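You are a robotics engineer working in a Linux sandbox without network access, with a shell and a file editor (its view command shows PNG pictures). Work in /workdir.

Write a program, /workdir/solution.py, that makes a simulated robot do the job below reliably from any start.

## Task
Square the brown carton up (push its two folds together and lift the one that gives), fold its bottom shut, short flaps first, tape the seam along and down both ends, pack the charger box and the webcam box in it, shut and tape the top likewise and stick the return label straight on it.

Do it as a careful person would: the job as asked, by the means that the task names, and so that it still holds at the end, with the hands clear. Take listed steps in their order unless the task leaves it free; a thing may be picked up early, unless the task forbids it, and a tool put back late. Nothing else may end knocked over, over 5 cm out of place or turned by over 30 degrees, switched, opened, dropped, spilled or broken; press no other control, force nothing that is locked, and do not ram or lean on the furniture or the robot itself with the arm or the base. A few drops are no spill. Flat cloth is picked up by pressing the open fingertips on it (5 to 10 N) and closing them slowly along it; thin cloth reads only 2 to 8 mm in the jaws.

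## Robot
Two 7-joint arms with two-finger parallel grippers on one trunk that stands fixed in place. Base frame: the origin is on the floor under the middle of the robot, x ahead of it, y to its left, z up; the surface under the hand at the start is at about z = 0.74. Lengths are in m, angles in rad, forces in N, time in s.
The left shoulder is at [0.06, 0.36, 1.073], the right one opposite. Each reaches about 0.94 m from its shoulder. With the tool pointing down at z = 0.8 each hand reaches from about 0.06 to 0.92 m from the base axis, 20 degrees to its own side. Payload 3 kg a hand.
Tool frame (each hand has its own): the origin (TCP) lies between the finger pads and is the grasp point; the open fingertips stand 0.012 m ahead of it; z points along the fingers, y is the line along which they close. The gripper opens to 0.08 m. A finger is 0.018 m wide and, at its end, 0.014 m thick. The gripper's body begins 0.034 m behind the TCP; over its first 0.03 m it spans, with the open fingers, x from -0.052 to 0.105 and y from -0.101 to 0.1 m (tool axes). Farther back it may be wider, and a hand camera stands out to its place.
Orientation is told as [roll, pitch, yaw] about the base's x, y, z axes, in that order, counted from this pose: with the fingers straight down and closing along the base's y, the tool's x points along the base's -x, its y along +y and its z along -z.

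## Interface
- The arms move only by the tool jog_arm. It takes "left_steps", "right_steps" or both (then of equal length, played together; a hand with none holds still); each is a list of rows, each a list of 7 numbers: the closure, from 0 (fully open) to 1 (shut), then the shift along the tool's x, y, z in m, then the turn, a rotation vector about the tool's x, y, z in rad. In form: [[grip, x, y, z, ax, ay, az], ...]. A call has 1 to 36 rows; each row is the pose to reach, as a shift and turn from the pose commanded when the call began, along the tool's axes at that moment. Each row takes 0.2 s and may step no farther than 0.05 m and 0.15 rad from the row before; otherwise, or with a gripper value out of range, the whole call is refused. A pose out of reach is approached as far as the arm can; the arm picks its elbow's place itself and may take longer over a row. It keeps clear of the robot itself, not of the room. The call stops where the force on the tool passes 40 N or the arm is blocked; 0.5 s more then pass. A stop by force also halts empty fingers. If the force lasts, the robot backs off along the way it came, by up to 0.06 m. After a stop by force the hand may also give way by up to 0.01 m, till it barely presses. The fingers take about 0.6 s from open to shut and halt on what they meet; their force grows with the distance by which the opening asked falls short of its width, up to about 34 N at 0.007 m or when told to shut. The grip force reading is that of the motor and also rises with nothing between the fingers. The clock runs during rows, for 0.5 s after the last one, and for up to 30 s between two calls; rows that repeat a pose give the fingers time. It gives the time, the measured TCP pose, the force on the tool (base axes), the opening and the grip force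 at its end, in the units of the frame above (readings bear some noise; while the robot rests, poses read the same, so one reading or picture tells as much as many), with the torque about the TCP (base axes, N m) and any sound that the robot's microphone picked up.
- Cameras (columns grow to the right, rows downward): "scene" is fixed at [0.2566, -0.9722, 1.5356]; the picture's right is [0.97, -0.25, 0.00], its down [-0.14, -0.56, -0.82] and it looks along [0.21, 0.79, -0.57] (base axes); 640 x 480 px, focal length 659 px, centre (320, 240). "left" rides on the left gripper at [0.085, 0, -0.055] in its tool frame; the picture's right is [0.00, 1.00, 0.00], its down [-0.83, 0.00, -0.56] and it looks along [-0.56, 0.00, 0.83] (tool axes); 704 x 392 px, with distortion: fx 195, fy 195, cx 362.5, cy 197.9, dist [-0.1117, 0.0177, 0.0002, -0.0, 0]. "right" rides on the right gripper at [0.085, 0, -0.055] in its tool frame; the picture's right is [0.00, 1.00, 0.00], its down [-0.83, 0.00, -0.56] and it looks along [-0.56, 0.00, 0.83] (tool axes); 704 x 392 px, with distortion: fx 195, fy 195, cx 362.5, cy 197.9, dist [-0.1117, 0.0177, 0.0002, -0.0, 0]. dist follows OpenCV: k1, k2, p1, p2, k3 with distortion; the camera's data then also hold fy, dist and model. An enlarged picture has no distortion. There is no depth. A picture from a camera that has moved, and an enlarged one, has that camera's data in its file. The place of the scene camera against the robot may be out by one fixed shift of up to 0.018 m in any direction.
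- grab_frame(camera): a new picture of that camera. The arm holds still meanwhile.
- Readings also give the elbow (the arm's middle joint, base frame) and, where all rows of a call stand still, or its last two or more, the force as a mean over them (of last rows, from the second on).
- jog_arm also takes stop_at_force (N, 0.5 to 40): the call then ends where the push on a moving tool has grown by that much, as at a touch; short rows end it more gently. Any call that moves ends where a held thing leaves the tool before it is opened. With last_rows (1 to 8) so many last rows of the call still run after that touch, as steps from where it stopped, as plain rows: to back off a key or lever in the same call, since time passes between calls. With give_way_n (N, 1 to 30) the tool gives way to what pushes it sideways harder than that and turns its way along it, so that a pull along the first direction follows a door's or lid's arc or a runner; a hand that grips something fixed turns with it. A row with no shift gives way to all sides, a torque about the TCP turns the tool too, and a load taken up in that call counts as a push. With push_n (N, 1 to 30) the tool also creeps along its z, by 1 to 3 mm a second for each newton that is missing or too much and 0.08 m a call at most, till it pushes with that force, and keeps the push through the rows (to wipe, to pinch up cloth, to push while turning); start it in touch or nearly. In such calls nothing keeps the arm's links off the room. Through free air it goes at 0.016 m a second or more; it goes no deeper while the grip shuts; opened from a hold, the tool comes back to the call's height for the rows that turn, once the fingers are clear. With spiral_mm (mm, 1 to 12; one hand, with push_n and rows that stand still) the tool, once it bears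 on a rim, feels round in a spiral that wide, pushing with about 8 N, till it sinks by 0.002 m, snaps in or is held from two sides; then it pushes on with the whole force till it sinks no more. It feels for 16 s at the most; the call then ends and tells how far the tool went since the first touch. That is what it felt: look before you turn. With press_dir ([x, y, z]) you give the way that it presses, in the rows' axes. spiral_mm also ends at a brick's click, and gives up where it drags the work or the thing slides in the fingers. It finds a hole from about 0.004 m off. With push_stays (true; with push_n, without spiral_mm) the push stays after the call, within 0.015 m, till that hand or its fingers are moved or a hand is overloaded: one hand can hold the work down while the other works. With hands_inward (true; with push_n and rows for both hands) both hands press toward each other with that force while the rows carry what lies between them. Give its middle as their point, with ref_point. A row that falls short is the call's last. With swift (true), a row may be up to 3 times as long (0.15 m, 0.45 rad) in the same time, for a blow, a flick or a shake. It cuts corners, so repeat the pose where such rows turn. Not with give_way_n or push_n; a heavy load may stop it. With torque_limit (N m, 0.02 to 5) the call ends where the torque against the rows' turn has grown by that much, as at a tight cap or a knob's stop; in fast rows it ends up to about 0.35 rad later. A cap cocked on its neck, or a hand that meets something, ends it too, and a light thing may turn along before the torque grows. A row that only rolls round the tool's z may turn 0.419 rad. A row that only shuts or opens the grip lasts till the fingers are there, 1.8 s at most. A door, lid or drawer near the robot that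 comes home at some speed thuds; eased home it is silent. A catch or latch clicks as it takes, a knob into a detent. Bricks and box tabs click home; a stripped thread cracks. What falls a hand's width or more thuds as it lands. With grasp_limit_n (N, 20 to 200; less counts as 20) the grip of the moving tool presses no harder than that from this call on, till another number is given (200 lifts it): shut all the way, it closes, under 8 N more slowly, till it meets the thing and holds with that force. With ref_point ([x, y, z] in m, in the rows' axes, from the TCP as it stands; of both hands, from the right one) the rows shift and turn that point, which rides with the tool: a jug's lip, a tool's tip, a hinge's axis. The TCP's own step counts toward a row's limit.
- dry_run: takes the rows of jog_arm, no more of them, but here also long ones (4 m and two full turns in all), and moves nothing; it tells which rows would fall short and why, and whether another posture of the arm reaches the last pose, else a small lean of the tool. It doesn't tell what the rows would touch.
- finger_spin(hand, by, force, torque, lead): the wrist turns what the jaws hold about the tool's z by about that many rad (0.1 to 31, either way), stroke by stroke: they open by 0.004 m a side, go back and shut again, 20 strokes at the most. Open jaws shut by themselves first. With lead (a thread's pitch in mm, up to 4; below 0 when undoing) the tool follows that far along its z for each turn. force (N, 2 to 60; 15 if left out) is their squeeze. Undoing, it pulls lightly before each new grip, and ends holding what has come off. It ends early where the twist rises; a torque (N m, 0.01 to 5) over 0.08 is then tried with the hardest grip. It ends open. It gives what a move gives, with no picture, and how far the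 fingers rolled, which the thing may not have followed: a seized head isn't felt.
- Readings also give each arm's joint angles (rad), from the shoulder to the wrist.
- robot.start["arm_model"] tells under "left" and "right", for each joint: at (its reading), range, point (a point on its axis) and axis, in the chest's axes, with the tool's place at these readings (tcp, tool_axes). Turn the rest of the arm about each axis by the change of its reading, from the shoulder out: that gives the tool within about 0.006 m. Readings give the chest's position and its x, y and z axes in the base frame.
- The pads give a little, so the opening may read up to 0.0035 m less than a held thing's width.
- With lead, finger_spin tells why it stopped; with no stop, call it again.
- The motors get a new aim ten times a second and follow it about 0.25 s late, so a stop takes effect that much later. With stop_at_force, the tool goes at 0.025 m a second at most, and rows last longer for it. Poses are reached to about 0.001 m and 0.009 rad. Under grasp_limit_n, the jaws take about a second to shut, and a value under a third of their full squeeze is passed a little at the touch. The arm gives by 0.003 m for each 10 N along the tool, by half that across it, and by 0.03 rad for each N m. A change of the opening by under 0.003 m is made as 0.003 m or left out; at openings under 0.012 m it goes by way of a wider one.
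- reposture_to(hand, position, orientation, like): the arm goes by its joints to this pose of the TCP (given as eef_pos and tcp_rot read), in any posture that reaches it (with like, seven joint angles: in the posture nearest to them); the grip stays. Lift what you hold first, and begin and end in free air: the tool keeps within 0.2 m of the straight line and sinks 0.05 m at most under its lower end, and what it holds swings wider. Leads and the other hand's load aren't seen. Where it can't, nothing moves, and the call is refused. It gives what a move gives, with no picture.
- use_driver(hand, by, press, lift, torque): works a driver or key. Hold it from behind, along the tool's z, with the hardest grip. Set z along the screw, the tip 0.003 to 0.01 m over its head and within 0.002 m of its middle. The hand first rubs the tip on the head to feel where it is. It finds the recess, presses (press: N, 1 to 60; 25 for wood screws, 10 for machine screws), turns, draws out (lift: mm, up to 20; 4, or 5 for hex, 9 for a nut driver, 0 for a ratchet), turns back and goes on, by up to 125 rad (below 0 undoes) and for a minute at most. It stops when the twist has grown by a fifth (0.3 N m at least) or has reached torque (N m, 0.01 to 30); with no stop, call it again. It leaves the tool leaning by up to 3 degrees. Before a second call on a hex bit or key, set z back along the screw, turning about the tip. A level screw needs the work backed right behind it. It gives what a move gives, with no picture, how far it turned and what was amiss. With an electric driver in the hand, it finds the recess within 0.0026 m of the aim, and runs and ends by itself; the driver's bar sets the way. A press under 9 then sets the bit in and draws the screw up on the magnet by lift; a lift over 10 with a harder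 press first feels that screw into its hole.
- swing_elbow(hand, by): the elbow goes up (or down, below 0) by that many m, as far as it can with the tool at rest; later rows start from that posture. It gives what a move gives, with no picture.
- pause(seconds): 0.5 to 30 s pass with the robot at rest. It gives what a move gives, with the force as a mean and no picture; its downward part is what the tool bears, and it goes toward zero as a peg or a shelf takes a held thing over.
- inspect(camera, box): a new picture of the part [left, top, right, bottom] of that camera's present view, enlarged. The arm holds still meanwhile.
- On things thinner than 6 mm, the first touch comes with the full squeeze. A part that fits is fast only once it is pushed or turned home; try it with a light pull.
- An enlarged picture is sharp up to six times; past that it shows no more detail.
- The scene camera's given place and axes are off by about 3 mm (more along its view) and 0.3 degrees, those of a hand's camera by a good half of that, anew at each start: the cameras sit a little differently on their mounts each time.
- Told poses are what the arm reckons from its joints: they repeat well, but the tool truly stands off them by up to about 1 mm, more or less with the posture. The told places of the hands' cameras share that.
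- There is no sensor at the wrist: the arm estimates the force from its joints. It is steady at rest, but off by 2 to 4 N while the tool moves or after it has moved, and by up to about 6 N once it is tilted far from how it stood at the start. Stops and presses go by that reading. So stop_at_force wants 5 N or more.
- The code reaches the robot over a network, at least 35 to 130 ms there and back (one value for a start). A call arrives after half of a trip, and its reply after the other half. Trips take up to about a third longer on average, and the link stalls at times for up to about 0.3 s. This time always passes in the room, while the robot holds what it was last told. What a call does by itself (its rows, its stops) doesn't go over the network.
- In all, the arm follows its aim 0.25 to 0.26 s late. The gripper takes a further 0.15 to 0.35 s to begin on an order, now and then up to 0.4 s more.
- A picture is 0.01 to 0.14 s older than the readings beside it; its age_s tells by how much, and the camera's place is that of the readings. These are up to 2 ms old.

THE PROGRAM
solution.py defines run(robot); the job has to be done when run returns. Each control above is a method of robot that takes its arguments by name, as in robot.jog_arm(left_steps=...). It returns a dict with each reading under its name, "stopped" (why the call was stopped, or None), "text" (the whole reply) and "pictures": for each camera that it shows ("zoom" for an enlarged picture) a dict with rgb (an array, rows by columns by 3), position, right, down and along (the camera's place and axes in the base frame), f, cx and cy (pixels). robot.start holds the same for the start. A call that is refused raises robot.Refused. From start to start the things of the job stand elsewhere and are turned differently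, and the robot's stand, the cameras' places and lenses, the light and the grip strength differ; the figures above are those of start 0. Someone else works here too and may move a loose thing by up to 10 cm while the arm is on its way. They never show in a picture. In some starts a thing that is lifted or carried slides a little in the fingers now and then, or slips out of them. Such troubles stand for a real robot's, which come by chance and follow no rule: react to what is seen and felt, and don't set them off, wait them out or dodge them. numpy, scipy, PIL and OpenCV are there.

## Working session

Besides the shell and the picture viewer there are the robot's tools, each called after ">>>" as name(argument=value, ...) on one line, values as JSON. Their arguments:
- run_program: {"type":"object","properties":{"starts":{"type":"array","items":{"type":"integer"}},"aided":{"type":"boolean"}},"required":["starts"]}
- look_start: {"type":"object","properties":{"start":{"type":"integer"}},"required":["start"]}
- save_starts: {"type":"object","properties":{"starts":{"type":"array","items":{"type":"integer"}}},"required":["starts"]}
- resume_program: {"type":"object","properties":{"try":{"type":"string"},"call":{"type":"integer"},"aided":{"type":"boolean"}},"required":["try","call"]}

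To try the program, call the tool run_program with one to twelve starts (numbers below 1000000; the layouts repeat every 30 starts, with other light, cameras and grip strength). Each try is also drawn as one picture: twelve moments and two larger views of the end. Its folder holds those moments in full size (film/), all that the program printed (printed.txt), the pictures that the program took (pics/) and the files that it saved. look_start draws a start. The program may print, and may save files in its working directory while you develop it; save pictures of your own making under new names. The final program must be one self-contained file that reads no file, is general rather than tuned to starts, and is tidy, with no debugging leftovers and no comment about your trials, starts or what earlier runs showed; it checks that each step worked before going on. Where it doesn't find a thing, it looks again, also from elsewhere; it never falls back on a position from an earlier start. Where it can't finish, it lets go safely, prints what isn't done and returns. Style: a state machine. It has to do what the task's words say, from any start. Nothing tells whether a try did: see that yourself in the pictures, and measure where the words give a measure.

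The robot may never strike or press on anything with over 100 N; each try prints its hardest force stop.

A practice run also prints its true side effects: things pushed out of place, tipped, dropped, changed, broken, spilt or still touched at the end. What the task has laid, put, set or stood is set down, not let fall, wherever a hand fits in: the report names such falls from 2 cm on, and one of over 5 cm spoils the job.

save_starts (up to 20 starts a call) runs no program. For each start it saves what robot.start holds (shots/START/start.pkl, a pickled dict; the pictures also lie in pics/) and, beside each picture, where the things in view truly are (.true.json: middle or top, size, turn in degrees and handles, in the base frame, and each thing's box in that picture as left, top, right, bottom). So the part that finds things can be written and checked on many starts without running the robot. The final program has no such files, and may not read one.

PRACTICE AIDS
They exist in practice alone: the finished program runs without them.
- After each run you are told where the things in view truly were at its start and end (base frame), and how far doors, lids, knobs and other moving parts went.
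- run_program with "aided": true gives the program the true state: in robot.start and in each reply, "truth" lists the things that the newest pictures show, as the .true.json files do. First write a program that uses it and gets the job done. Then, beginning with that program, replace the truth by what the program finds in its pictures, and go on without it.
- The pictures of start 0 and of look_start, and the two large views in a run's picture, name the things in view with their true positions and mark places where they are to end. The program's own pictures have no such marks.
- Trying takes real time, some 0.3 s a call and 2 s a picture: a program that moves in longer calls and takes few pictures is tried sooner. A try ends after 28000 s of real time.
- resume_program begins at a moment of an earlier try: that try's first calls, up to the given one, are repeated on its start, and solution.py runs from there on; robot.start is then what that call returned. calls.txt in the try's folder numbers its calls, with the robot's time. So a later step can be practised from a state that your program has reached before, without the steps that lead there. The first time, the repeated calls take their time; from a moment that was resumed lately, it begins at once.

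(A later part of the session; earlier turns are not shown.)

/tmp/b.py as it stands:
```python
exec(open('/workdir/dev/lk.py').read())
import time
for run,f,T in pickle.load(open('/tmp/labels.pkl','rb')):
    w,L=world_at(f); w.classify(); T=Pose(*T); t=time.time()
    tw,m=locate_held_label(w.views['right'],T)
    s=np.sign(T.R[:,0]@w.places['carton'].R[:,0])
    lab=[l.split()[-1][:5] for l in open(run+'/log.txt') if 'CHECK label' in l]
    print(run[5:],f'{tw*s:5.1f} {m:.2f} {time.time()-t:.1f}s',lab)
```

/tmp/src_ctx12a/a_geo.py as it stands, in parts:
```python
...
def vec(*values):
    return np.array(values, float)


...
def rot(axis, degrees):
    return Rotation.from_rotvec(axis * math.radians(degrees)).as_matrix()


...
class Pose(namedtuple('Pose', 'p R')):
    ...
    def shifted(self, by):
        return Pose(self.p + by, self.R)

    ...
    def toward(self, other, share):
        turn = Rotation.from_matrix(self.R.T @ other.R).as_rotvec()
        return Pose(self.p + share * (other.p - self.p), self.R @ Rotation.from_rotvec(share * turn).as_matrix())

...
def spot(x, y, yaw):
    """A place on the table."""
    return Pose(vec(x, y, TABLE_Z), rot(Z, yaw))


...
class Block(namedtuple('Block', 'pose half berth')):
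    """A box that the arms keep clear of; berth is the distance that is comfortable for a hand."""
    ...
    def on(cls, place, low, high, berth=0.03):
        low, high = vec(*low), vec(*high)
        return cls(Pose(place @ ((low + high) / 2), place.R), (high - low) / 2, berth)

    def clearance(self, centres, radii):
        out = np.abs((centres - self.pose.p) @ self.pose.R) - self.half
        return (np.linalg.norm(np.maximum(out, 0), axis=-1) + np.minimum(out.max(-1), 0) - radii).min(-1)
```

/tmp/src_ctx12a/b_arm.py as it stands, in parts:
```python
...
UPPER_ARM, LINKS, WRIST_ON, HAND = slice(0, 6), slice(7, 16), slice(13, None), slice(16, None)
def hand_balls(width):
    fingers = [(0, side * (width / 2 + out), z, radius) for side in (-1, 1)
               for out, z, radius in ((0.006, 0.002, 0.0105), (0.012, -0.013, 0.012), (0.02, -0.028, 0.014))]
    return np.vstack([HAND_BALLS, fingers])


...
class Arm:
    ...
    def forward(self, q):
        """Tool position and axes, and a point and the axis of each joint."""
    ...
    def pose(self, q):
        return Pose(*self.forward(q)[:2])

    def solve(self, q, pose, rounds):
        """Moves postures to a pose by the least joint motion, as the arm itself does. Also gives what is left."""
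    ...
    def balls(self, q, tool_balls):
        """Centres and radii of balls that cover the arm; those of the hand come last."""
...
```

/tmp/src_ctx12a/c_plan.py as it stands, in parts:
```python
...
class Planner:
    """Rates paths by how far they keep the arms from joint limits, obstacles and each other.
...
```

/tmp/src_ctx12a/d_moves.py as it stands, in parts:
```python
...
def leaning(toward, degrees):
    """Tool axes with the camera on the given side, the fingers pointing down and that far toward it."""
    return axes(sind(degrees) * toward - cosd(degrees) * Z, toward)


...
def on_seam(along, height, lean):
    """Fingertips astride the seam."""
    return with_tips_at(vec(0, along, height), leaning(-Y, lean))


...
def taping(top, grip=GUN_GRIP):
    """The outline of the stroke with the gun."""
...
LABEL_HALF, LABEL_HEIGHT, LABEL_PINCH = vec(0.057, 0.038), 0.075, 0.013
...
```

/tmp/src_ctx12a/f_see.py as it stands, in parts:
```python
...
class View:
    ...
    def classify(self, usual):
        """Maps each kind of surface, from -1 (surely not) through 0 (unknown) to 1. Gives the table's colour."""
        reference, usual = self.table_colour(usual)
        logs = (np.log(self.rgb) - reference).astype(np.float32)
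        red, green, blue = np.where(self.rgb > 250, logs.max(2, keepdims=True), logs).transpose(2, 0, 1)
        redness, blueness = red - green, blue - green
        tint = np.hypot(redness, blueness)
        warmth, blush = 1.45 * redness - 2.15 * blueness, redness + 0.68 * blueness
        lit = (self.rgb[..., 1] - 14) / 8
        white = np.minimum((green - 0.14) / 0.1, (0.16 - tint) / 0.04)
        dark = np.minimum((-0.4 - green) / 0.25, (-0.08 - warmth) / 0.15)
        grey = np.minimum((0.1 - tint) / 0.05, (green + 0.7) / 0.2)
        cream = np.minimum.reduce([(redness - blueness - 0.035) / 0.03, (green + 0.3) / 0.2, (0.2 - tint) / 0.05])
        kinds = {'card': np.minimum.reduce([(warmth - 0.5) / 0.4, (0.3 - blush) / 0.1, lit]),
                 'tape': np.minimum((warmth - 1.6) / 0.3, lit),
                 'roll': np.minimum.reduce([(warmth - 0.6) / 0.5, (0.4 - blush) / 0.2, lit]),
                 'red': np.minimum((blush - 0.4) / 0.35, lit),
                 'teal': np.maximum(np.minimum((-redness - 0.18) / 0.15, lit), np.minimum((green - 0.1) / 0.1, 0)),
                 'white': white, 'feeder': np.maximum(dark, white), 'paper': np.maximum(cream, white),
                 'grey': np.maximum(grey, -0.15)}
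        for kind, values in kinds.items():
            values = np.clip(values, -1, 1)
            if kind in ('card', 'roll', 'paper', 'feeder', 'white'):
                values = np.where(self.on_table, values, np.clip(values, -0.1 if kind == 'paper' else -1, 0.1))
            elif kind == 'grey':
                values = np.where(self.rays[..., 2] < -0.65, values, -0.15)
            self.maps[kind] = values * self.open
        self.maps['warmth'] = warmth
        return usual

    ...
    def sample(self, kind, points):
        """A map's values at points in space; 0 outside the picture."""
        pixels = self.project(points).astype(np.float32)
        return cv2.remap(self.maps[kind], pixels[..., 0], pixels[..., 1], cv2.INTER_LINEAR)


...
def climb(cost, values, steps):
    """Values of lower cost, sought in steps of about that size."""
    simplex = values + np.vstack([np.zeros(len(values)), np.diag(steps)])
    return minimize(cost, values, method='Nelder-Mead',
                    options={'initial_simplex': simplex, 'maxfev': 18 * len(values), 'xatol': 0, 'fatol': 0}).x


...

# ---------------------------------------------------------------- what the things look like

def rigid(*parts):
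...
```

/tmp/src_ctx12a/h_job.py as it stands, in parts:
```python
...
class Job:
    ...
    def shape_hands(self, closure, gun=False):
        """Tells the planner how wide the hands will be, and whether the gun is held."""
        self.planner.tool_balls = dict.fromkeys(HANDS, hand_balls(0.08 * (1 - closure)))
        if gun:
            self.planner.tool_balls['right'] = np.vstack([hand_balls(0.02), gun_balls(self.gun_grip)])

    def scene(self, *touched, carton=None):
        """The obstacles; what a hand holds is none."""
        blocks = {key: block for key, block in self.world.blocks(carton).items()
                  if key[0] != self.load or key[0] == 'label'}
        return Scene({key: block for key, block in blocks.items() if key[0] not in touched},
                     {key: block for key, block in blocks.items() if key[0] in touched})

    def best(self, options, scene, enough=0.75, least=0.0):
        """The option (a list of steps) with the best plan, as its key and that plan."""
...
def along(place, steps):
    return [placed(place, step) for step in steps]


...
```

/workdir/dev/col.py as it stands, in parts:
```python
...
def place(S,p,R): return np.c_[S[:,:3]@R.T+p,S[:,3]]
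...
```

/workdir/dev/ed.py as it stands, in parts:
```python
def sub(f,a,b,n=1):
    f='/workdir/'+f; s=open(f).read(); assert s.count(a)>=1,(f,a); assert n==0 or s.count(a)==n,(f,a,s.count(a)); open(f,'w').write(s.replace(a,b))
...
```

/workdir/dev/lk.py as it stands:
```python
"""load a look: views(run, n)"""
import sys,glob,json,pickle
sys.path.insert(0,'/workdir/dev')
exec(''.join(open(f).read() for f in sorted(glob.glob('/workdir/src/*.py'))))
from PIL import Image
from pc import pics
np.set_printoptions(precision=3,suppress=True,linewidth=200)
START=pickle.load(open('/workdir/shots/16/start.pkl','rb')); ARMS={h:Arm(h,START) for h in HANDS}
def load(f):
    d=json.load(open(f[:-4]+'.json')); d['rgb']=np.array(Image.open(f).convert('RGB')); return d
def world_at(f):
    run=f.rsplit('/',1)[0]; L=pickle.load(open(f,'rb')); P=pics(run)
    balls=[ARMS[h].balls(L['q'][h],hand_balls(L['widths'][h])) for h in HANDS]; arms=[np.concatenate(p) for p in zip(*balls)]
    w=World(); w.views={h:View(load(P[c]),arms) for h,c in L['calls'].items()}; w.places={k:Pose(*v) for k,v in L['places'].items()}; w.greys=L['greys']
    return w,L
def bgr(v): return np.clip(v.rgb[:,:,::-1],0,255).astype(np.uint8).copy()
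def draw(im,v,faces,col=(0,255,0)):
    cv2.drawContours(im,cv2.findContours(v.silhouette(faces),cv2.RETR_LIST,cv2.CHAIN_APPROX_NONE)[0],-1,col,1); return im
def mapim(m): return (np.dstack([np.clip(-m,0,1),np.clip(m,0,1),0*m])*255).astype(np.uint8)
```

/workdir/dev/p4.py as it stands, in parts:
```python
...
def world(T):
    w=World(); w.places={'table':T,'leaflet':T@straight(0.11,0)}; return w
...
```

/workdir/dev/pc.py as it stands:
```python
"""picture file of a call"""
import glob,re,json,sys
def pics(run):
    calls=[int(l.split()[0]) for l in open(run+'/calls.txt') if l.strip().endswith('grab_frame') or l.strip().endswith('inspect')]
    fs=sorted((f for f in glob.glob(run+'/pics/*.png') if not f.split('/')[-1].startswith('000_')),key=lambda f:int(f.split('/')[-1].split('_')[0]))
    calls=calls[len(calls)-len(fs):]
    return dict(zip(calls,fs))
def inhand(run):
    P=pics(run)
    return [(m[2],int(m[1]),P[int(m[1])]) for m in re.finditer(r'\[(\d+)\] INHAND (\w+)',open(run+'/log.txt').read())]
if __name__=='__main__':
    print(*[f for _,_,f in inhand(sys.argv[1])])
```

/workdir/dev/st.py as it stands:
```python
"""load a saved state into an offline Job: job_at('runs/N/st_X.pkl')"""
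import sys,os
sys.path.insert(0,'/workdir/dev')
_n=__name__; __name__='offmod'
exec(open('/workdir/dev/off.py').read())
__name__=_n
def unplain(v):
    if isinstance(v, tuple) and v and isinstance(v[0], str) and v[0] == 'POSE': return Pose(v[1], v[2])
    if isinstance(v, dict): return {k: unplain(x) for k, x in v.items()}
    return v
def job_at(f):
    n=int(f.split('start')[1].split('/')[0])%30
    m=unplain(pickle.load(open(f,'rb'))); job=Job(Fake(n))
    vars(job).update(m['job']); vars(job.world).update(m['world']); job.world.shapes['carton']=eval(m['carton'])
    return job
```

```bash
cd /workdir; python - <<'E'
import sys; sys.path.insert(0,'dev')
from ed import *
sub('src/f_see.py',"        self.maps['warmth'] = warmth\n","        self.maps.update(warmth=warmth, blue=blue)\n")
sub('src/f_see.py','''# ---------------------------------------------------------------- what the things look like
''','''def locate_held_label(view, tool):
    """How many degrees the label is turned between the fingers, and how clearly its bright edges stand out."""
    length, half = 2 * LABEL_HALF[0], LABEL_HALF[1]
    edges = vec(*[((x, 0, length), Z) for x in np.linspace(-0.85, 0.85, 16) * half],
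                *[((side * half, 0, z), side * X) for z in np.linspace(0.55, 0.95, 8) * length for side in (-1, 1)])
    pairs = edges[:, 0] + np.multiply.outer((-0.003, 0.003), edges[:, 1])

    def cost(values):
        inside, outside = view.sample('blue', tool @ Pose(values[1:], rot(Y, values[0])) @ pairs)
        return 0.01 * ((values[1:] / 0.01) ** 2).sum() - np.tanh((inside - outside) / 0.4).mean()
    values = min((vec(twist, x, 0, z) for twist in range(-24, 25, 2) for x in (-0.004, 0, 0.004)
                  for z in (-0.004, 0, 0.004, 0.008)), key=cost)
    for shrink in (1, 0.4):
        values = climb(cost, values, shrink * vec(2, 0.003, 0.005, 0.003))
    return values[0], -cost(values)


# ---------------------------------------------------------------- what the things look like
''')
E
OMP_NUM_THREADS=1 python /tmp/b.py
```

```text
051_start32   3.3 0.96 0.1s []
051_start35   2.1 0.96 0.1s []
051_start47   1.1 0.96 0.1s []
067_start36   0.5 0.38 0.1s ['-0.68']
067_start36   0.5 0.38 0.1s ['-0.68']
067_start36   0.5 0.38 0.1s ['-0.68']
067_start36   0.5 0.38 0.1s ['-0.68']
067_start37   0.3 0.94 0.1s ['1.519']
067_start38   0.4 0.96 0.1s ['0.547']
067_start40   4.6 0.84 0.1s ['-0.25']
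067_start41   4.6 0.87 0.1s ['2.372']
067_start44   0.4 0.93 0.1s ['-3.26']
067_start45 -15.8 0.16 0.1s ['-1.89']
067_start45 -15.8 0.16 0.1s ['-1.89']
067_start45 -15.8 0.16 0.1s ['-1.89']
067_start53   2.6 0.96 0.1s ['-0.10']
070_start60   0.8 0.91 0.1s ['0.630']
070_start73   2.2 0.94 0.1s ['0.475']
070_start78   0.3 0.97 0.1s ['-0.32']
070_start79   1.9 0.97 0.1s ['-0.35']
070_start81   1.1 0.87 0.1s ['0.239']
070_start82  -0.3 0.95 0.1s ['-0.42']
070_start82  -0.3 0.95 0.1s ['-0.42']
070_start84   1.2 0.95 0.1s ['-0.01']
076_start300012   9.6 0.96 0.1s ['8.001']
076_start300016   1.5 0.86 0.1s ['0.280']
076_start300018  -1.4 0.77 0.1s ['-2.75']
076_start300020   2.6 0.69 0.1s ['-0.46']
076_start300021   0.5 0.91 0.1s ['-0.42']
076_start300022   0.3 0.90 0.1s ['0.341']
076_start300024   2.0 0.79 0.1s ['-0.53']
076_start300025  -0.4 0.83 0.1s ['-1.89']
076_start300026   1.3 0.95 0.1s ['0.849']
076_start300027   1.0 0.91 0.1s ['-0.60']
076_start300028  -3.9 0.91 0.1s ['-4.98']
```

```bash
cd /workdir; for r in 300027 300012 300018; do echo == $r; grep -n -B14 -A1 "TROUBLE" runs/076_start$r/log.txt | grep -v "spy\|CHECK" | cut -c1-170 | sed 's/FL\[[^]]*\] FR\[[^]]*\]//' | awk '/== tape|== check_grip/{p=1} p' | head -60; done; grep -c REFUSED runs/076*/log.txt
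```

```text
== 300027
670-[495] == tape t=874.4
671-  plan 0 0.55 left joint limit
672-  route 0.99 ['left', 'right']
673-  [496] rep left  w 0.08 0.0221  
674-  [497] rep left  w 0.08 0.0221  
675-  [498] rep left  w 0.08 0.0221  
676-  REFUSED left [ 0.206 -0.147  0.917] [-0.482 -1.316  1.548  2.181  1.348  1.444  1.899]
677-  [499] jog L  w 0.08 0.0221  
678-  route 0.99 ['left', 'right']
679-  REFUSED left [ 0.189 -0.156  0.987] [-0.374 -1.12   1.451  2.206  1.212  1.337  1.764]
680-  [500] jog L  w 0.08 0.0221  
681-  route 0.99 ['left', 'right']
682-  REFUSED left [ 0.189 -0.156  0.987] [-0.374 -1.12   1.451  2.206  1.212  1.337  1.763]
683-  [501] jog L  w 0.08 0.0221  
684:[501] TROUBLE <run_path>.Trouble: the arms did not get there
685-  [502] jog LR  w 0.08 0.0221  
--
727-  [526] jog L  w 0.08 0.0221  
728-  REFUSED right [ 0.421 -0.023  1.097] [0.217 0.475 0.283 1.601 0.674 2.156 0.792]
729-  [527] jog R  w 0.08 0.0221  
730-  REFUSED right [ 0.42  -0.023  1.077] [0.238 0.51  0.267 1.601 0.66  2.153 0.805]
731-  [528] jog R  w 0.08 0.0221  
732-  [529] jog LR  w 0.08 0.0221  
733-  [530] jog L  w 0.052 0.0221  
735-  [532] jog L  w 0.052 0.0221  
736-  [533] jog R  w 0.052 0.0221  
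737-@ 160.0 100.0 0 [ 1.1 -6.7] w22.1
738-  [534] jog R  w 0.052 0.0221  
739-@ 160.0 100.0 0 [ 0.7 -6.8] w22.1
740-  [535] jog L  w 0.052 0.0221  
741:[535] TROUBLE <run_path>.Trouble: a move was stopped: a hand fell short of its aim
742-  [536] jog LR  w 0.052 0.0221  
--
787-  [563] jog L  w 0.08 0.0221  
788-  REFUSED right [ 0.42  -0.026  1.105] [0.253 0.443 0.235 1.608 0.683 2.16  0.772]
789-  [564] jog R  w 0.08 0.0221  
790-  REFUSED right [ 0.42  -0.025  1.09 ] [0.267 0.471 0.224 1.609 0.673 2.157 0.783]
791-  [565] jog R  w 0.08 0.0221  
792-  [566] jog LR  w 0.08 0.0221  
793-  [567] jog L  w 0.052 0.0221  
795-  [569] jog L  w 0.052 0.0221  
796-  [570] jog R  w 0.052 0.0221  
797-@ 160.0 100.0 0 [ 0.5 -4.6] w22.1
798-  [571] jog R  w 0.052 0.0221  
799-@ 160.0 100.0 0 [ 0.4 -3.7] w22.1
800-  [572] jog L  w 0.052 0.0221  
801:[572] TROUBLE <run_path>.Trouble: a move was stopped: a hand fell short of its aim
802-  [573] jog LR  w 0.052 0.0221  
== 300012
775-[575] == tape t=995.4
776-  plan 0 0.53 left joint limit
777-  route 1.00 ['left', 'right']
778-  [576] rep left  w 0.0798 0.0219  
779-  [577] rep left  w 0.0798 0.0219  
780-  [578] rep left  w 0.0798 0.0219  
781-  REFUSED left [ 0.199 -0.142  0.917] [-0.458 -1.354  1.53   2.202  1.371  1.476  1.907]
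782-  [579] jog L  w 0.0798 0.0219  
783-  route 1.00 ['left', 'right']
784-  REFUSED left [ 0.181 -0.151  0.986] [-0.351 -1.148  1.437  2.225  1.232  1.36   1.775]
785-  [580] jog L  w 0.0798 0.0219  
786-  route 1.00 ['left', 'right']
787-  REFUSED left [ 0.18  -0.151  0.986] [-0.35  -1.148  1.437  2.225  1.232  1.359  1.774]
788-  [581] jog L  w 0.0798 0.0219  
789:[581] TROUBLE <run_path>.Trouble: the arms did not get there
790-  [582] jog LR  w 0.0798 0.0219  
--
807-  plan 0 0.52 left joint limit
808-  route 0.96 ['left', 'right']
809-  [594] rep left  w 0.0798 0.0219  
810-  [595] rep left  w 0.0798 0.0219  
811-  [596] rep left  w 0.0798 0.0219  
812-  [597] rep left  w 0.0798 0.0219  
813-  REFUSED left [ 0.199 -0.143  0.917] [-0.458 -1.361  1.528  2.201  1.375  1.482  1.911]
814-  [598] jog L  w 0.0798 0.0219  
815-  route 1.00 ['left', 'right']
816-  REFUSED left [ 0.183 -0.165  0.996] [-0.368 -1.216  1.417  2.191  1.272  1.381  1.807]
817-  [599] jog L  w 0.0798 0.0219  
818-  route 1.00 ['left', 'right']
819-  REFUSED left [ 0.183 -0.165  0.995] [-0.368 -1.217  1.418  2.191  1.272  1.381  1.812]
820-  [600] jog L  w 0.0798 0.0219  
821:[600] TROUBLE <run_path>.Trouble: the arms did not get there
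822-  [601] jog LR  w 0.0798 0.0219  
--
1070-[768] == check_label t=1322.7
1071-  plan 0 0.98 right joint limit
1072-  route 1.00 ['left', 'right']
1073-  [769] rep left  w 0.0122 0.04  
1074-  [770] rep left  w 0.0122 0.04  
1075-  [771] rep left  w 0.0122 0.04  
1076-  [772] rep left  w 0.0122 0.04  
1077-  [773] rep left  w 0.0122 0.04  
1078-  [774] rep left  w 0.0122 0.04  
1079-  [775] rep right  w 0.0122 0.04  
1080-  [776] rep right  w 0.0122 0.04  
1081-  [777] jog LR  w 0.0122 0.04  
1084:[779] TROUBLE <run_path>.Trouble: the label is stuck on 8 degrees askew
1085-  [780] jog L  w 0.0557 0.04  
== 300018
runs/076_start300012/log.txt:11
runs/076_start300016/log.txt:4
runs/076_start300018/log.txt:13
runs/076_start300020/log.txt:5
runs/076_start300021/log.txt:3
runs/076_start300022/log.txt:0
runs/076_start300024/log.txt:2
runs/076_start300025/log.txt:5
runs/076_start300026/log.txt:5
runs/076_start300027/log.txt:31
runs/076_start300028/log.txt:11
runs/076_start300029/log.txt:0
```

```bash
cd /workdir; cat > /tmp/a.py <<'E'
exec(open('/workdir/dev/st.py').read())
AXIS=Block.on(spot(0,0,0),(-1e-3,-1e-3,0.2),(1e-3,1e-3,0.65))
_m=Planner.margins
USE=[0]
def margins(balls,scene):
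    m=_m(balls,scene)
    if USE[0]: m['mast']=(AXIS.clearance(balls[0][...,LINKS,:],balls[1][LINKS])-0.025)/0.02
    return m
Planner.margins=staticmethod(margins)
V={'now':lambda top:on_seam(0.03, top + 0.06, 0).shifted(-0.19 * X),
 '.16':lambda top:on_seam(0.03, top + 0.06, 0).shifted(-0.16 * X),
 '.16y':lambda top:on_seam(0.09, top + 0.06, 0).shifted(-0.16 * X),
 'r30':lambda top:Pose(vec(-0.155,0.06,top+0.07),rot(Z,30)@leaning(-Y,0)),
 'r-30':lambda top:Pose(vec(-0.155,0.06,top+0.07),rot(Z,-30)@leaning(-Y,0)),
 'l20':lambda top:on_seam(0.06, top + 0.06, 20).shifted(-0.16 * X),
}
_h=holding
fs=[f for r in sorted(glob.glob('runs/076*')) for f in (sorted(glob.glob(r+'/st_*_tape.pkl'))) if 'check' not in f]
seen=set()
for f in fs:
    job=job_at(f); key=(f[:20],job.upright)
    if key in seen: continue
    seen.add(key); place=job.world.places['carton']; out=[]
    for use,names in ((0,['now']),(1,list(V))):
      USE[0]=use
      for n in names:
        holding=lambda top:(_h(top)[0],V[n](top),_h(top)[2])
        job.shape_hands(0.35,gun=True); _,p=job.best({0:along(place,taping(job.top,job.gun_grip))},job.scene('carton'),least=-1)
        out.append(f'{p.merit:5.2f} {p.why.replace("left","L").replace("right","R")[:8]:8s}')
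    print(f[18:20],int(job.upright),place.p[:2],f'{place.yaw:3.0f}',*out,flush=True)
E
OMP_NUM_THREADS=1 python /tmp/a.py
```

```text
12 0 [ 0.41 -0.17] -26  0.63 other ar  0.00 L joint   0.04 L joint  -1.08 L mast   -1.08 L mast    0.15 L joint   0.25 L joint 
12 1 [ 0.38 -0.2 ]  -9  0.53 L joint  -0.17 other ar -0.15 other ar -0.17 other ar -0.17 other ar -0.57 other ar -0.40 other ar
16 0 [ 0.39 -0.15] -20  0.66 other ar -0.17 other ar -0.14 other ar -0.16 other ar -0.20 other ar -0.28 other ar -0.16 other ar
16 1 [ 0.43 -0.21] -17  0.54 R ('leaf  0.04 other ar  0.01 other ar  0.07 other ar  0.07 L joint  -0.34 L mast    0.08 L mast  
18 0 [ 0.4  -0.18] -27  0.61 other ar  0.02 L joint  -0.02 other ar -0.00 other ar  0.02 other ar  0.05 L joint   0.20 L joint 
18 1 [ 0.39 -0.24] -18  0.48 R ('leaf -0.10 other ar -0.20 other ar  0.02 other ar  0.03 other ar -0.25 other ar  0.00 other ar
20 0 [ 0.39 -0.16] -20  0.65 other ar -0.10 other ar -0.18 other ar -0.19 other ar -0.25 other ar -0.30 other ar -0.19 other ar
20 1 [ 0.36 -0.19] -10  0.57 L joint  -0.08 other ar -0.18 other ar -0.30 other ar -0.19 other ar -0.46 other ar -0.38 other ar
21 0 [ 0.47 -0.16] -36  0.63 other ar  0.51 L joint   0.56 L joint   0.37 other ar  0.02 L mast    0.64 other ar  0.39 other ar
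21 1 [ 0.44 -0.26] -19  0.55 other ar  0.18 L joint   0.18 other ar  0.14 L joint   0.15 L joint   0.00 L joint   0.15 other ar
22 0 [ 0.42 -0.16] -26  0.60 other ar -1.06 L mast   -0.91 L mast   -0.77 L mast   -1.08 L mast    0.21 L joint   0.29 L joint 
22 1 [ 0.44 -0.22] -16  0.61 other ar  0.02 other ar -0.01 other ar  0.04 other ar  0.05 L joint  -0.11 L mast    0.13 L joint 
24 0 [ 0.39 -0.18] -18  0.54 R joint  -0.11 other ar  0.00 L joint  -0.24 other ar -0.32 other ar -0.35 other ar  0.00 other ar
24 1 [ 0.4  -0.22] -17  0.58 R ('leaf  0.01 other ar -0.14 other ar  0.00 L joint   0.00 other ar -0.27 other ar  0.01 other ar
25 0 [ 0.39 -0.17] -19  0.62 other ar -0.10 other ar -0.23 other ar -0.01 other ar -0.29 other ar -0.32 other ar -0.14 other ar
25 1 [ 0.34 -0.17] -10  0.53 L joint  -0.24 other ar -0.25 other ar -0.77 other ar -0.33 other ar -0.69 other ar -0.33 other ar
26 0 [ 0.4  -0.17] -20  0.58 other ar -0.10 other ar -0.19 other ar -0.22 other ar -0.27 other ar -1.07 L mast   -0.23 other ar
26 1 [ 0.39 -0.2 ]  -9  0.57 L joint  -0.19 other ar -0.29 other ar -0.19 other ar -0.19 other ar -0.61 other ar -0.44 other ar
27 0 [ 0.4  -0.14] -17  0.66 other ar  0.00 L joint  -0.21 other ar -0.14 other ar -0.27 other ar -0.34 other ar -0.21 other ar
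27 1 [ 0.39 -0.21]  -9  0.55 L joint  -0.16 other ar -0.11 other ar -0.12 other ar -0.03 other ar -0.52 other ar -0.39 other ar
28 0 [ 0.39 -0.16] -19  0.63 other ar -0.11 other ar -0.23 other ar -0.01 other ar -0.30 other ar -0.34 other ar -0.23 other ar
28 1 [ 0.39 -0.23] -18  0.49 R ('leaf  0.01 other ar -0.12 other ar  0.03 other ar  0.04 L joint  -0.26 other ar  0.01 other ar
```

```bash
cd /workdir; cat > /tmp/a.py <<'E'
exec(open('/workdir/dev/lk.py').read())
rows=[]
for f in sorted(glob.glob('runs/07[06]*/look_*.pkl')):
    L=pickle.load(open(f,'rb')); 
    c,r=ARMS['left'].balls(L['q']['left'],hand_balls(0.08)); d=np.hypot(c[:,0],c[:,1])-r; i=d.argmin()
    if d[i]<0.04: print(f[5:],L['state'],int(L['upright']),f'{d[i]:.3f}',i,c[i],L['q']['left'],ARMS['left'].pose(L['q']['left']).p)
print(ARMS['left'].low,ARMS['left'].high)
E
OMP_NUM_THREADS=1 python /tmp/a.py | cut -c1-200
```

```text
070_start60/look_134.pkl fold_long 0 -0.006 12 [ 0.044 -0.002  1.258] [-0.436 -1.082  1.267  2.358  1.164  0.915 -0.291] [ 0.361 -0.08   1.093]
070_start60/look_141.pkl fold_long 0 -0.007 11 [0.009 0.052 1.255] [-0.485 -1.03   1.34   2.372  1.246  0.846 -0.426] [ 0.377 -0.078  1.065]
070_start60/look_488.pkl tape 1 -0.050 11 [-0.009 -0.004  1.211] [-0.595 -0.977  1.691  2.157  1.11   1.166  1.922] [ 0.243 -0.149  0.918]
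070_start73/look_127.pkl fold_long 0 0.013 12 [0.04  0.048 1.296] [-0.108 -0.565  1.215  2.361  0.316  0.602  0.532] [ 0.306 -0.124  1.094]
070_start73/look_134.pkl fold_long 0 0.026 12 [0.06  0.048 1.279] [-0.173 -0.496  1.286  2.4    0.283  0.492  0.513] [ 0.318 -0.122  1.064]
070_start73/look_173.pkl tape 0 0.001 12 [0.048 0.016 1.266] [-0.316 -0.721  1.367  2.384  0.81   1.1    1.662] [ 0.259 -0.063  0.991]
070_start73/look_439.pkl fold_long 1 0.025 13 [ 0.07  -0.001  1.21 ] [ 2.03   0.075 -0.67   2.225 -0.658  0.766  1.656] [ 0.228 -0.18   1.012]
070_start73/look_489.pkl tape 1 -0.032 11 [-0.023  0.016  1.231] [-0.508 -0.85   1.721  2.211  1.012  1.065  2.044] [ 0.205 -0.148  0.918]
070_start78/look_150.pkl fold_long 0 -0.006 13 [ 0.035 -0.017  1.251] [-0.073 -0.628  1.222  2.368  0.367  0.641  0.543] [ 0.282 -0.127  1.094]
070_start78/look_157.pkl fold_long 0 0.011 13 [ 0.055 -0.012  1.23 ] [-0.119 -0.543  1.276  2.417  0.34   0.51   0.494] [ 0.296 -0.125  1.064]
070_start78/look_198.pkl tape 0 -0.021 12 [0.024 0.016 1.258] [-0.272 -0.817  1.347  2.403  0.89   1.162  1.627] [ 0.239 -0.063  0.991]
070_start78/look_343.pkl spread 1 -0.030 12 [0.016 0.013 1.233] [-0.305 -0.965  1.342  2.435  0.866  0.888  0.351] [ 0.312 -0.061  1.03 ]
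070_start78/look_349.pkl spread 1 -0.016 12 [-0.01   0.032  1.207] [-0.197 -0.944  1.396  2.548  0.927  0.78   0.337] [ 0.279 -0.051  0.99 ]
070_start78/look_449.pkl fold_long 1 -0.021 14 [0.032 0.019 1.14 ] [ 0.278 -0.583  1.086  2.646  0.04   0.588  1.168] [ 0.216 -0.059  1.012]
070_start78/look_456.pkl fold_long 1 0.019 13 [0.037 0.053 1.174] [ 0.058 -0.49   1.19   2.625 -0.033  0.469  1.148] [ 0.266 -0.062  0.992]
070_start78/look_495.pkl tape 1 -0.008 13 [ 0.008 -0.036  1.133] [-0.211 -1.354  1.449  2.571  1.347  1.457  1.796] [ 0.19  -0.024  0.917]
070_start79/look_135.pkl fold_long 0 -0.020 13 [-0.016 -0.019  1.236] [-0.045 -0.948  1.211  2.426  0.658  0.834  0.49 ] [ 0.247 -0.096  1.094]
070_start79/look_142.pkl fold_long 0 -0.026 13 [ 0.004 -0.019  1.217] [-0.077 -0.867  1.271  2.475  0.693  0.696  0.396] [ 0.264 -0.095  1.063]
070_start79/look_187.pkl tape 0 -0.016 13 [ 0.027 -0.011  1.232] [-0.066 -0.82   1.237  2.519  0.866  1.145  1.805] [ 0.201 -0.038  0.991]
070_start79/look_356.pkl spread 1 -0.024 12 [0.01  0.024 1.232] [-0.262 -0.977  1.312  2.477  0.871  0.888  0.337] [ 0.307 -0.049  1.03 ]
070_start79/look_362.pkl spread 1 -0.016 13 [ 0.024 -0.016  1.174] [-0.154 -0.962  1.37   2.583  0.939  0.792  0.333] [ 0.272 -0.041  0.99 ]
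070_start79/look_400.pkl take_box 1 -0.018 9 [0.02  0.037 1.247] [-0.929 -1.154  1.304  2.71   1.339  1.271  1.712] [0.424 0.22  0.949]
070_start79/look_442.pkl fold_long 1 -0.012 14 [0.017 0.043 1.137] [ 0.389 -0.691  1.023  2.747  0.176  0.585  1.04 ] [ 0.205 -0.03   1.012]
070_start79/look_449.pkl fold_long 1 0.014 14 [0.066 0.029 1.117] [ 0.157 -0.581  1.127  2.712  0.124  0.456  1.011] [ 0.257 -0.037  0.993]
070_start79/look_488.pkl tape 1 -0.042 13 [0.003 0.    1.149] [-0.086 -1.143  1.41   2.683  1.237  1.257  1.787] [0.183 0.006 0.917]
070_start80/look_137.pkl fold_long 0 -0.012 13 [ 0.031 -0.01   1.251] [-0.037 -0.588  1.204  2.353  0.213  0.688  0.785] [ 0.275 -0.125  1.093]
070_start80/look_144.pkl fold_long 0 0.005 13 [ 0.05  -0.005  1.228] [-0.089 -0.529  1.255  2.407  0.188  0.56   0.744] [ 0.29  -0.121  1.064]
070_start80/look_186.pkl tape 0 -0.024 12 [0.014 0.021 1.259] [-0.229 -0.815  1.333  2.417  0.881  1.159  1.772] [ 0.227 -0.062  0.992]
070_start81/look_130.pkl fold_long 0 -0.006 11 [-0.006  0.054  1.271] [-0.438 -1.023  1.297  2.318  1.101  0.871 -0.216] [ 0.359 -0.097  1.094]
070_start81/look_137.pkl fold_long 0 -0.008 11 [0.014 0.051 1.264] [-0.483 -0.958  1.375  2.34   1.173  0.78  -0.351] [ 0.374 -0.094  1.064]
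070_start81/look_423.pkl fold_long 1 -0.001 12 [ 0.049 -0.     1.233] [-0.452 -0.588  1.621  2.342  0.511  0.424  0.41 ] [ 0.313 -0.154  1.012]
070_start81/look_430.pkl fold_long 1 0.007 10 [0.03  0.06  1.312] [-0.75  -0.583  1.852  2.225  0.513  0.382  0.368] [ 0.356 -0.176  0.992]
070_start81/look_478.pkl tape 1 -0.037 11 [ 0.018 -0.015  1.182] [-0.684 -1.152  1.611  2.176  1.239  1.306  1.457] [ 0.302 -0.113  0.917]
070_start82/look_137.pkl fold_long 0 -0.009 13 [ 0.035 -0.008  1.25 ] [-0.038 -0.585  1.196  2.36   0.204  0.681  0.782] [ 0.28  -0.121  1.093]
070_start82/look_144.pkl fold_long 0 0.009 13 [ 0.054 -0.004  1.228] [-0.094 -0.522  1.251  2.41   0.182  0.557  0.745] [ 0.295 -0.119  1.063]
070_start82/look_186.pkl tape 0 -0.032 12 [0.011 0.015 1.256] [-0.251 -0.84   1.351  2.396  0.902  1.183  1.812] [ 0.225 -0.069  0.992]
070_start82/look_480.pkl tape 1 -0.045 11 [ 0.006 -0.013  1.223] [-0.667 -0.897  1.775  2.087  1.025  1.11   1.866] [ 0.243 -0.172  0.917]
070_start84/look_153.pkl fold_long 0 -0.008 13 [ 0.033 -0.016  1.252] [-0.059 -0.623  1.215  2.372  0.367  0.639  0.541] [ 0.278 -0.127  1.094]
070_start84/look_160.pkl fold_long 0 0.010 13 [ 0.054 -0.011  1.231] [-0.106 -0.539  1.267  2.421  0.34   0.51   0.494] [ 0.294 -0.124  1.064]
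070_start84/look_203.pkl tape 0 0.008 12 [0.044 0.038 1.278] [-0.175 -0.59   1.304  2.424  0.682  1.016  1.777] [ 0.237 -0.064  0.991]
070_start84/look_358.pkl spread 1 -0.037 12 [0.01  0.009 1.227] [-0.311 -1.012  1.344  2.429  0.904  0.925  0.337] [ 0.308 -0.063  1.03 ]
070_start84/look_364.pkl spread 1 -0.017 12 [-0.017  0.028  1.201] [-0.202 -0.995  1.401  2.536  0.965  0.833  0.346] [ 0.273 -0.053  0.99 ]
070_start84/look_463.pkl fold_long 1 -0.024 14 [0.024 0.023 1.139] [ 0.309 -0.616  1.077  2.667  0.079  0.6    1.154] [ 0.209 -0.052  1.012]
070_start84/look_470.pkl fold_long 1 0.015 14 [0.07  0.02  1.118] [ 0.11  -0.534  1.164  2.663  0.035  0.466  1.101] [ 0.258 -0.053  0.992]
070_start84/look_507.pkl tape 1 -0.021 13 [ 0.002 -0.024  1.136] [-0.166 -1.318  1.44   2.611  1.332  1.417  1.805] [ 0.185 -0.014  0.917]
076_start300012/look_153.pkl fold_long 0 0.006 12 [0.031 0.046 1.293] [-0.108 -0.599  1.222  2.363  0.347  0.625  0.529] [ 0.3   -0.122  1.094]
076_start300012/look_160.pkl fold_long 0 0.020 12 [0.051 0.048 1.277] [-0.154 -0.525  1.278  2.414  0.325  0.497  0.499] [ 0.313 -0.119  1.064]
076_start300012/look_201.pkl tape 0 -0.000 12 [0.045 0.022 1.265] [-0.288 -0.74   1.339  2.41   0.827  1.108  1.635] [ 0.257 -0.055  0.991]
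076_start300012/look_536.pkl fold_long 1 0.019 13 [0.064 0.003 1.211] [ 1.939  0.058 -0.557  2.234 -0.675  0.791  1.686] [ 0.218 -0.176  1.011]
076_start300012/look_626.pkl tape 1 -0.019 11 [-0.036  0.019  1.221] [-0.468 -0.915  1.681  2.231  1.075  1.114  2.019] [ 0.199 -0.142  0.917]
076_start300016/look_125.pkl fold_long 0 -0.013 13 [0.032 0.002 1.252] [ 0.019 -0.609  1.141  2.403  0.243  0.672  0.726] [ 0.277 -0.109  1.094]
076_start300016/look_132.pkl fold_long 0 0.006 13 [0.051 0.006 1.229] [-0.03  -0.538  1.19   2.454  0.216  0.543  0.691] [ 0.292 -0.107  1.064]
076_start300016/look_174.pkl tape 0 -0.021 12 [0.01  0.027 1.256] [-0.206 -0.838  1.312  2.443  0.892  1.168  1.766] [ 0.225 -0.054  0.991]
076_start300016/look_384.pkl take_box 1 0.001 10 [-0.006  0.061  1.18 ] [-0.691 -1.333  1.328  2.754  1.689  1.552  1.312] [0.358 0.088 0.946]
076_start300016/look_413.pkl take_box 1 -0.010 7 [0.04  0.037 1.142] [-1.225 -1.229  1.395  2.48   1.386  1.463  1.241] [0.484 0.211 0.949]
076_start300016/look_516.pkl tape 1 -0.058 11 [-0.002  0.     1.205] [-0.597 -1.014  1.655  2.203  1.147  1.192  1.721] [ 0.261 -0.127  0.917]
076_start300018/look_147.pkl fold_long 0 -0.006 13 [ 0.036 -0.015  1.251] [-0.061 -0.614  1.213  2.374  0.356  0.627  0.541] [ 0.281 -0.127  1.094]
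076_start300018/look_154.pkl fold_long 0 0.012 13 [ 0.056 -0.008  1.231] [-0.099 -0.531  1.255  2.428  0.33   0.497  0.49 ] [ 0.297 -0.122  1.064]
076_start300018/look_198.pkl tape 0 -0.018 12 [0.027 0.017 1.259] [-0.276 -0.805  1.347  2.402  0.878  1.154  1.632] [ 0.242 -0.062  0.992]
076_start300018/look_481.pkl tape 1 -0.044 11 [0.008 0.013 1.247] [-0.602 -0.73   1.81   2.185  0.894  0.977  1.937] [ 0.22  -0.156  0.917]
076_start300018/look_517.pkl tape 1 -0.038 11 [0.016 0.015 1.252] [-0.621 -0.686  1.838  2.187  0.85   0.951  1.958] [ 0.219 -0.156  0.917]
076_start300020/look_066.pkl stand_up 0 0.027 11 [0.033 0.081 1.248] [-0.433 -0.696  1.559  2.555  2.286  0.396  1.011] [ 0.354 -0.041  0.966]
076_start300020/look_139.pkl fold_long 0 -0.013 13 [ 0.031 -0.007  1.251] [-0.023 -0.59   1.19   2.365  0.215  0.681  0.77 ] [ 0.275 -0.121  1.093]
076_start300020/look_146.pkl fold_long 0 0.005 13 [ 0.05  -0.003  1.229] [-0.075 -0.525  1.243  2.414  0.194  0.56   0.737] [ 0.289 -0.12   1.063]
076_start300020/look_213.pkl tape 0 -0.027 12 [0.011 0.02  1.258] [-0.227 -0.815  1.339  2.412  0.883  1.162  1.785] [ 0.223 -0.065  0.991]
076_start300020/look_464.pkl fold_long 1 -0.019 13 [-0.011 -0.023  1.19 ] [-0.195 -0.489  1.564  2.314 -0.009  0.654  1.255] [ 0.202 -0.166  1.012]
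076_start300020/look_471.pkl fold_long 1 -0.022 12 [0.027 0.007 1.232] [-0.454 -0.48   1.733  2.279 -0.014  0.565  1.199] [ 0.253 -0.175  0.992]
076_start300020/look_524.pkl tape 1 -0.004 12 [-0.028 -0.036  1.187] [-0.382 -0.948  1.641  2.281  1.108  1.134  2.005] [ 0.178 -0.131  0.917]
076_start300021/look_129.pkl fold_long 0 -0.006 11 [-0.     0.054  1.273] [-0.452 -1.018  1.293  2.321  1.131  0.876 -0.283] [ 0.365 -0.093  1.094]
076_start300021/look_136.pkl fold_long 0 -0.011 11 [0.017 0.047 1.262] [-0.504 -0.969  1.381  2.328  1.203  0.796 -0.394] [ 0.378 -0.096  1.063]
076_start300021/look_486.pkl tape 1 -0.029 10 [0.016 0.027 1.29 ] [-0.836 -0.693  1.943  2.068  0.813  0.963  1.904] [ 0.273 -0.174  0.917]
076_start300022/look_137.pkl fold_long 0 0.014 13 [ 0.059 -0.004  1.254] [-0.056 -0.583  1.159  2.405  0.335  0.593  0.492] [ 0.307 -0.109  1.094]
076_start300022/look_144.pkl fold_long 0 0.033 13 [0.078 0.002 1.232] [-0.096 -0.501  1.201  2.457  0.305  0.468  0.454] [ 0.321 -0.103  1.063]
076_start300022/look_203.pkl tape 0 0.007 12 [0.05  0.028 1.267] [-0.279 -0.723  1.321  2.426  0.803  1.098  1.63 ] [ 0.262 -0.047  0.991]
076_start300022/look_475.pkl tape 1 -0.034 11 [ 0.026 -0.002  1.231] [ 2.461  0.846 -1.379  2.152  0.993  1.065  1.833] [ 0.268 -0.144  0.918]
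076_start300024/look_132.pkl fold_long 0 -0.025 12 [0.005 0.025 1.286] [-0.169 -0.663  1.318  2.283  0.337  0.726  0.717] [ 0.276 -0.144  1.093]
076_start300024/look_139.pkl fold_long 0 -0.014 12 [0.025 0.025 1.27 ] [-0.222 -0.6    1.382  2.334  0.326  0.6    0.672] [ 0.291 -0.142  1.063]
076_start300024/look_184.pkl tape 0 -0.038 12 [0.012 0.    1.256] [-0.3   -0.813  1.408  2.334  0.89   1.173  1.833] [ 0.223 -0.091  0.991]
076_start300024/look_518.pkl tape 1 -0.035 11 [-0.022  0.011  1.214] [-0.52  -0.962  1.663  2.225  1.11   1.148  1.806] [ 0.228 -0.134  0.918]
076_start300025/look_029.pkl square 0 -0.024 10 [-0.004  0.036  1.248] [-0.698 -0.962  1.59   2.328  1.115  1.152 -1.065] [ 0.341 -0.042  0.924]
076_start300025/look_133.pkl fold_long 0 -0.009 13 [ 0.034 -0.014  1.251] [-0.058 -0.565  1.229  2.334  0.19   0.677  0.794] [ 0.275 -0.133  1.093]
076_start300025/look_140.pkl fold_long 0 0.009 13 [ 0.053 -0.011  1.228] [-0.124 -0.503  1.293  2.381  0.168  0.557  0.752] [ 0.29  -0.132  1.063]
076_start300025/look_183.pkl tape 0 -0.031 12 [0.014 0.012 1.259] [-0.257 -0.791  1.372  2.377  0.869  1.147  1.817] [ 0.224 -0.078  0.991]
076_start300025/look_419.pkl fold_long 1 -0.016 13 [-0.028  0.007  1.19 ] [ 0.009 -0.503  1.407  2.416  0.003  0.642  1.253] [ 0.183 -0.138  1.012]
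076_start300025/look_426.pkl fold_long 1 -0.022 13 [ 0.017 -0.016  1.173] [-0.272 -0.473  1.59   2.372 -0.017  0.557  1.215] [ 0.234 -0.15   0.992]
076_start300025/look_487.pkl tape 1 0.005 12 [-0.054 -0.014  1.177] [-0.264 -1.052  1.564  2.37   1.187  1.211  1.979] [ 0.16  -0.105  0.917]
076_start300026/look_128.pkl fold_long 0 -0.001 13 [ 0.041 -0.016  1.252] [-0.079 -0.548  1.237  2.323  0.171  0.672  0.801] [ 0.282 -0.135  1.094]
076_start300026/look_135.pkl fold_long 0 0.014 13 [ 0.058 -0.011  1.229] [-0.136 -0.494  1.293  2.375  0.15   0.553  0.761] [ 0.296 -0.131  1.065]
076_start300026/look_177.pkl tape 0 -0.025 12 [0.022 0.013 1.261] [-0.271 -0.771  1.374  2.377  0.852  1.133  1.805] [ 0.232 -0.075  0.991]
076_start300026/look_422.pkl fold_long 1 0.023 13 [0.068 0.002 1.211] [ 2.009  0.063 -0.641  2.232 -0.668  0.778  1.674] [ 0.225 -0.177  1.013]
076_start300026/look_478.pkl tape 1 -0.021 11 [-0.034  0.018  1.221] [-0.475 -0.923  1.676  2.231  1.079  1.121  1.995] [ 0.204 -0.14   0.917]
076_start300027/look_155.pkl fold_long 0 -0.012 13 [ 0.032 -0.006  1.249] [-0.03  -0.637  1.178  2.389  0.274  0.689  0.735] [ 0.282 -0.109  1.093]
076_start300027/look_162.pkl fold_long 0 0.005 13 [ 0.05  -0.     1.228] [-0.065 -0.565  1.218  2.443  0.255  0.56   0.688] [ 0.295 -0.106  1.064]
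076_start300027/look_204.pkl tape 0 -0.023 12 [0.01  0.025 1.254] [-0.218 -0.86   1.314  2.442  0.913  1.187  1.787] [ 0.226 -0.053  0.991]
076_start300027/look_455.pkl fold_long 1 0.023 13 [ 0.068 -0.003  1.21 ] [ 2.075  0.084 -0.714  2.218 -0.644  0.764  1.646] [ 0.227 -0.182  1.013]
076_start300027/look_531.pkl tape 1 -0.023 11 [-0.034  0.014  1.217] [-0.487 -0.941  1.679  2.218  1.094  1.127  1.986] [ 0.207 -0.144  0.917]
076_start300027/look_568.pkl tape 1 -0.030 11 [-0.026  0.016  1.228] [-0.501 -0.873  1.709  2.215  1.031  1.08   2.018] [ 0.206 -0.146  0.917]
076_start300027/look_602.pkl tape 1 -0.035 11 [-0.018  0.018  1.235] [-0.513 -0.826  1.728  2.217  0.99   1.051  2.049] [ 0.207 -0.146  0.918]
076_start300028/look_142.pkl fold_long 0 -0.014 13 [ 0.03  -0.007  1.251] [-0.016 -0.592  1.187  2.368  0.223  0.675  0.759] [ 0.273 -0.122  1.094]
076_start300028/look_149.pkl fold_long 0 0.004 13 [ 0.049 -0.002  1.229] [-0.063 -0.525  1.234  2.421  0.199  0.552  0.714] [ 0.288 -0.119  1.064]
076_start300028/look_189.pkl tape 0 -0.033 12 [0.006 0.016 1.255] [-0.237 -0.843  1.351  2.4    0.911  1.178  1.787] [ 0.22  -0.071  0.991]
076_start300028/look_376.pkl take_box 1 -0.058 9 [0.002 0.001 1.177] [-0.953 -1.365  1.36   2.564  1.454  1.541  1.412] [0.424 0.136 0.949]
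076_start300028/look_478.pkl tape 1 -0.033 11 [-0.025  0.009  1.218] [-0.522 -0.937  1.688  2.201  1.082  1.136  1.826] [ 0.217 -0.144  0.917]
[-2.862 -1.728 -2.862  0.105 -2.862 -0.576 -3.648] [2.862 1.728 2.862 3.037 2.862 3.124 2.077]
```

```bash
cd /workdir; cat > /tmp/a.py <<'E'
exec(open('/workdir/dev/st.py').read())
job=job_at('runs/076_start300027/st_495_tape.pkl'); place=job.world.places['carton']; arm=job.planner.arms['left']
steps=along(place,taping(job.top,job.gun_grip))
first,aside,last=(place@p for p in holding(job.top))
seq=[aside,first.shifted(0.07*Z),first,first.shifted(0.04*Z),aside,last.shifted(0.08*Z),last]
for q0 in ([-0.482,-1.316,1.548,2.181,1.348,1.444,1.899],[-0.487,-0.941,1.679,2.218,1.094,1.127,1.986]):
    q=vec(*q0)[None]; prev=seq[0]
    for p in seq:
        for s in np.linspace(0,1,8): q,miss=arm.solve(q,prev.toward(p,s),3)
        prev=p; c,r=arm.balls(q[0],hand_balls(0.05)); print(q[0],np.round(miss,3),arm.forward(q[0])[2][3])
    print()
E
OMP_NUM_THREADS=1 python /tmp/a.py; sed -n '/^\[495\]/,/^\[501\]/p' runs/076_start300027/log.txt | head -0; python - <<'E'
import pickle
L=pickle.load(open('/workdir/runs/076_start300027/look_531.pkl','rb')); print(L['q'])
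E
grep -n "^  \[53[2-5]\]" runs/076_start300027/log.txt; sed -n '528,536p' runs/076_start300027/calls.txt; ls runs/076_start300027 | grep -v "^look\|^spy\|^st_"
```

```text
[-0.48 -1.32  1.55  2.18  1.35  1.44  1.9 ] [0.] [-0.17  0.15  1.15]
[-1.08 -1.34  1.64  1.62  1.35  1.44  1.87] [0.] [-0.01  0.05  1.14]
[-1.09 -1.42  1.73  1.63  1.42  1.35  1.86] [0.] [-0.01  0.04  1.11]
[-1.08 -1.37  1.68  1.63  1.38  1.4   1.86] [0.] [-0.02  0.05  1.13]
[-0.48 -1.3   1.55  2.18  1.34  1.43  1.9 ] [0.] [-0.17  0.15  1.16]
[-0.97 -1.22  1.59  2.01  1.44  1.4   1.57] [0.] [-0.04  0.07  1.18]
[-1.   -1.29  1.74  2.02  1.56  1.31  1.53] [0.] [-0.04  0.06  1.15]

[-0.5  -0.94  1.68  2.21  1.09  1.14  1.99] [0.] [-0.13  0.16  1.25]
[-1.13 -1.07  1.87  1.64  1.07  1.22  1.94] [0.] [0.01 0.07 1.2 ]
[-1.16 -1.15  1.96  1.64  1.15  1.13  1.91] [0.] [0.01 0.05 1.17]
[-1.14 -1.1   1.91  1.65  1.1   1.18  1.93] [0.] [0.01 0.06 1.19]
[-0.5  -0.92  1.69  2.21  1.08  1.12  2.  ] [0.] [-0.13  0.16  1.26]
[-1.01 -0.86  1.79  2.03  1.16  1.1   1.64] [0.] [-0.01  0.1   1.27]
[-1.11 -0.95  1.95  2.03  1.3   1.    1.57] [0.] [0.01 0.08 1.23]

{'left': array([-0.487, -0.941,  1.679,  2.218,  1.094,  1.127,  1.986]), 'right': array([-0.265,  0.538,  0.885,  1.632,  0.534,  2.032,  0.937])}
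735:  [532] jog L FL[-0.6, 0.2, 0.6] FR[0.3, -0.6, -4.4] w 0.052 0.0221  
736:  [533] jog R FL[-0.5, -0.1, 1.0] FR[1.0, 0.9, -6.7] w 0.052 0.0221  
738:  [534] jog R FL[-0.4, -0.3, 1.0] FR[1.1, 0.5, -6.8] w 0.052 0.0221  
740:  [535] jog L FL[0.4, -0.9, 0.5] FR[0.6, 0.0, -6.1] w 0.052 0.0221  
528 927.5 s jog_arm
529 928.3 s jog_arm
530 929.9 s jog_arm
531 930.0 s grab_frame
532 931.8 s jog_arm
533 933.0 s jog_arm
534 933.8 s jog_arm
535 935.1 s jog_arm
536 937.7 s jog_arm
calls.txt
film
film.png
log.txt
pics
printed.txt
solution.py
```

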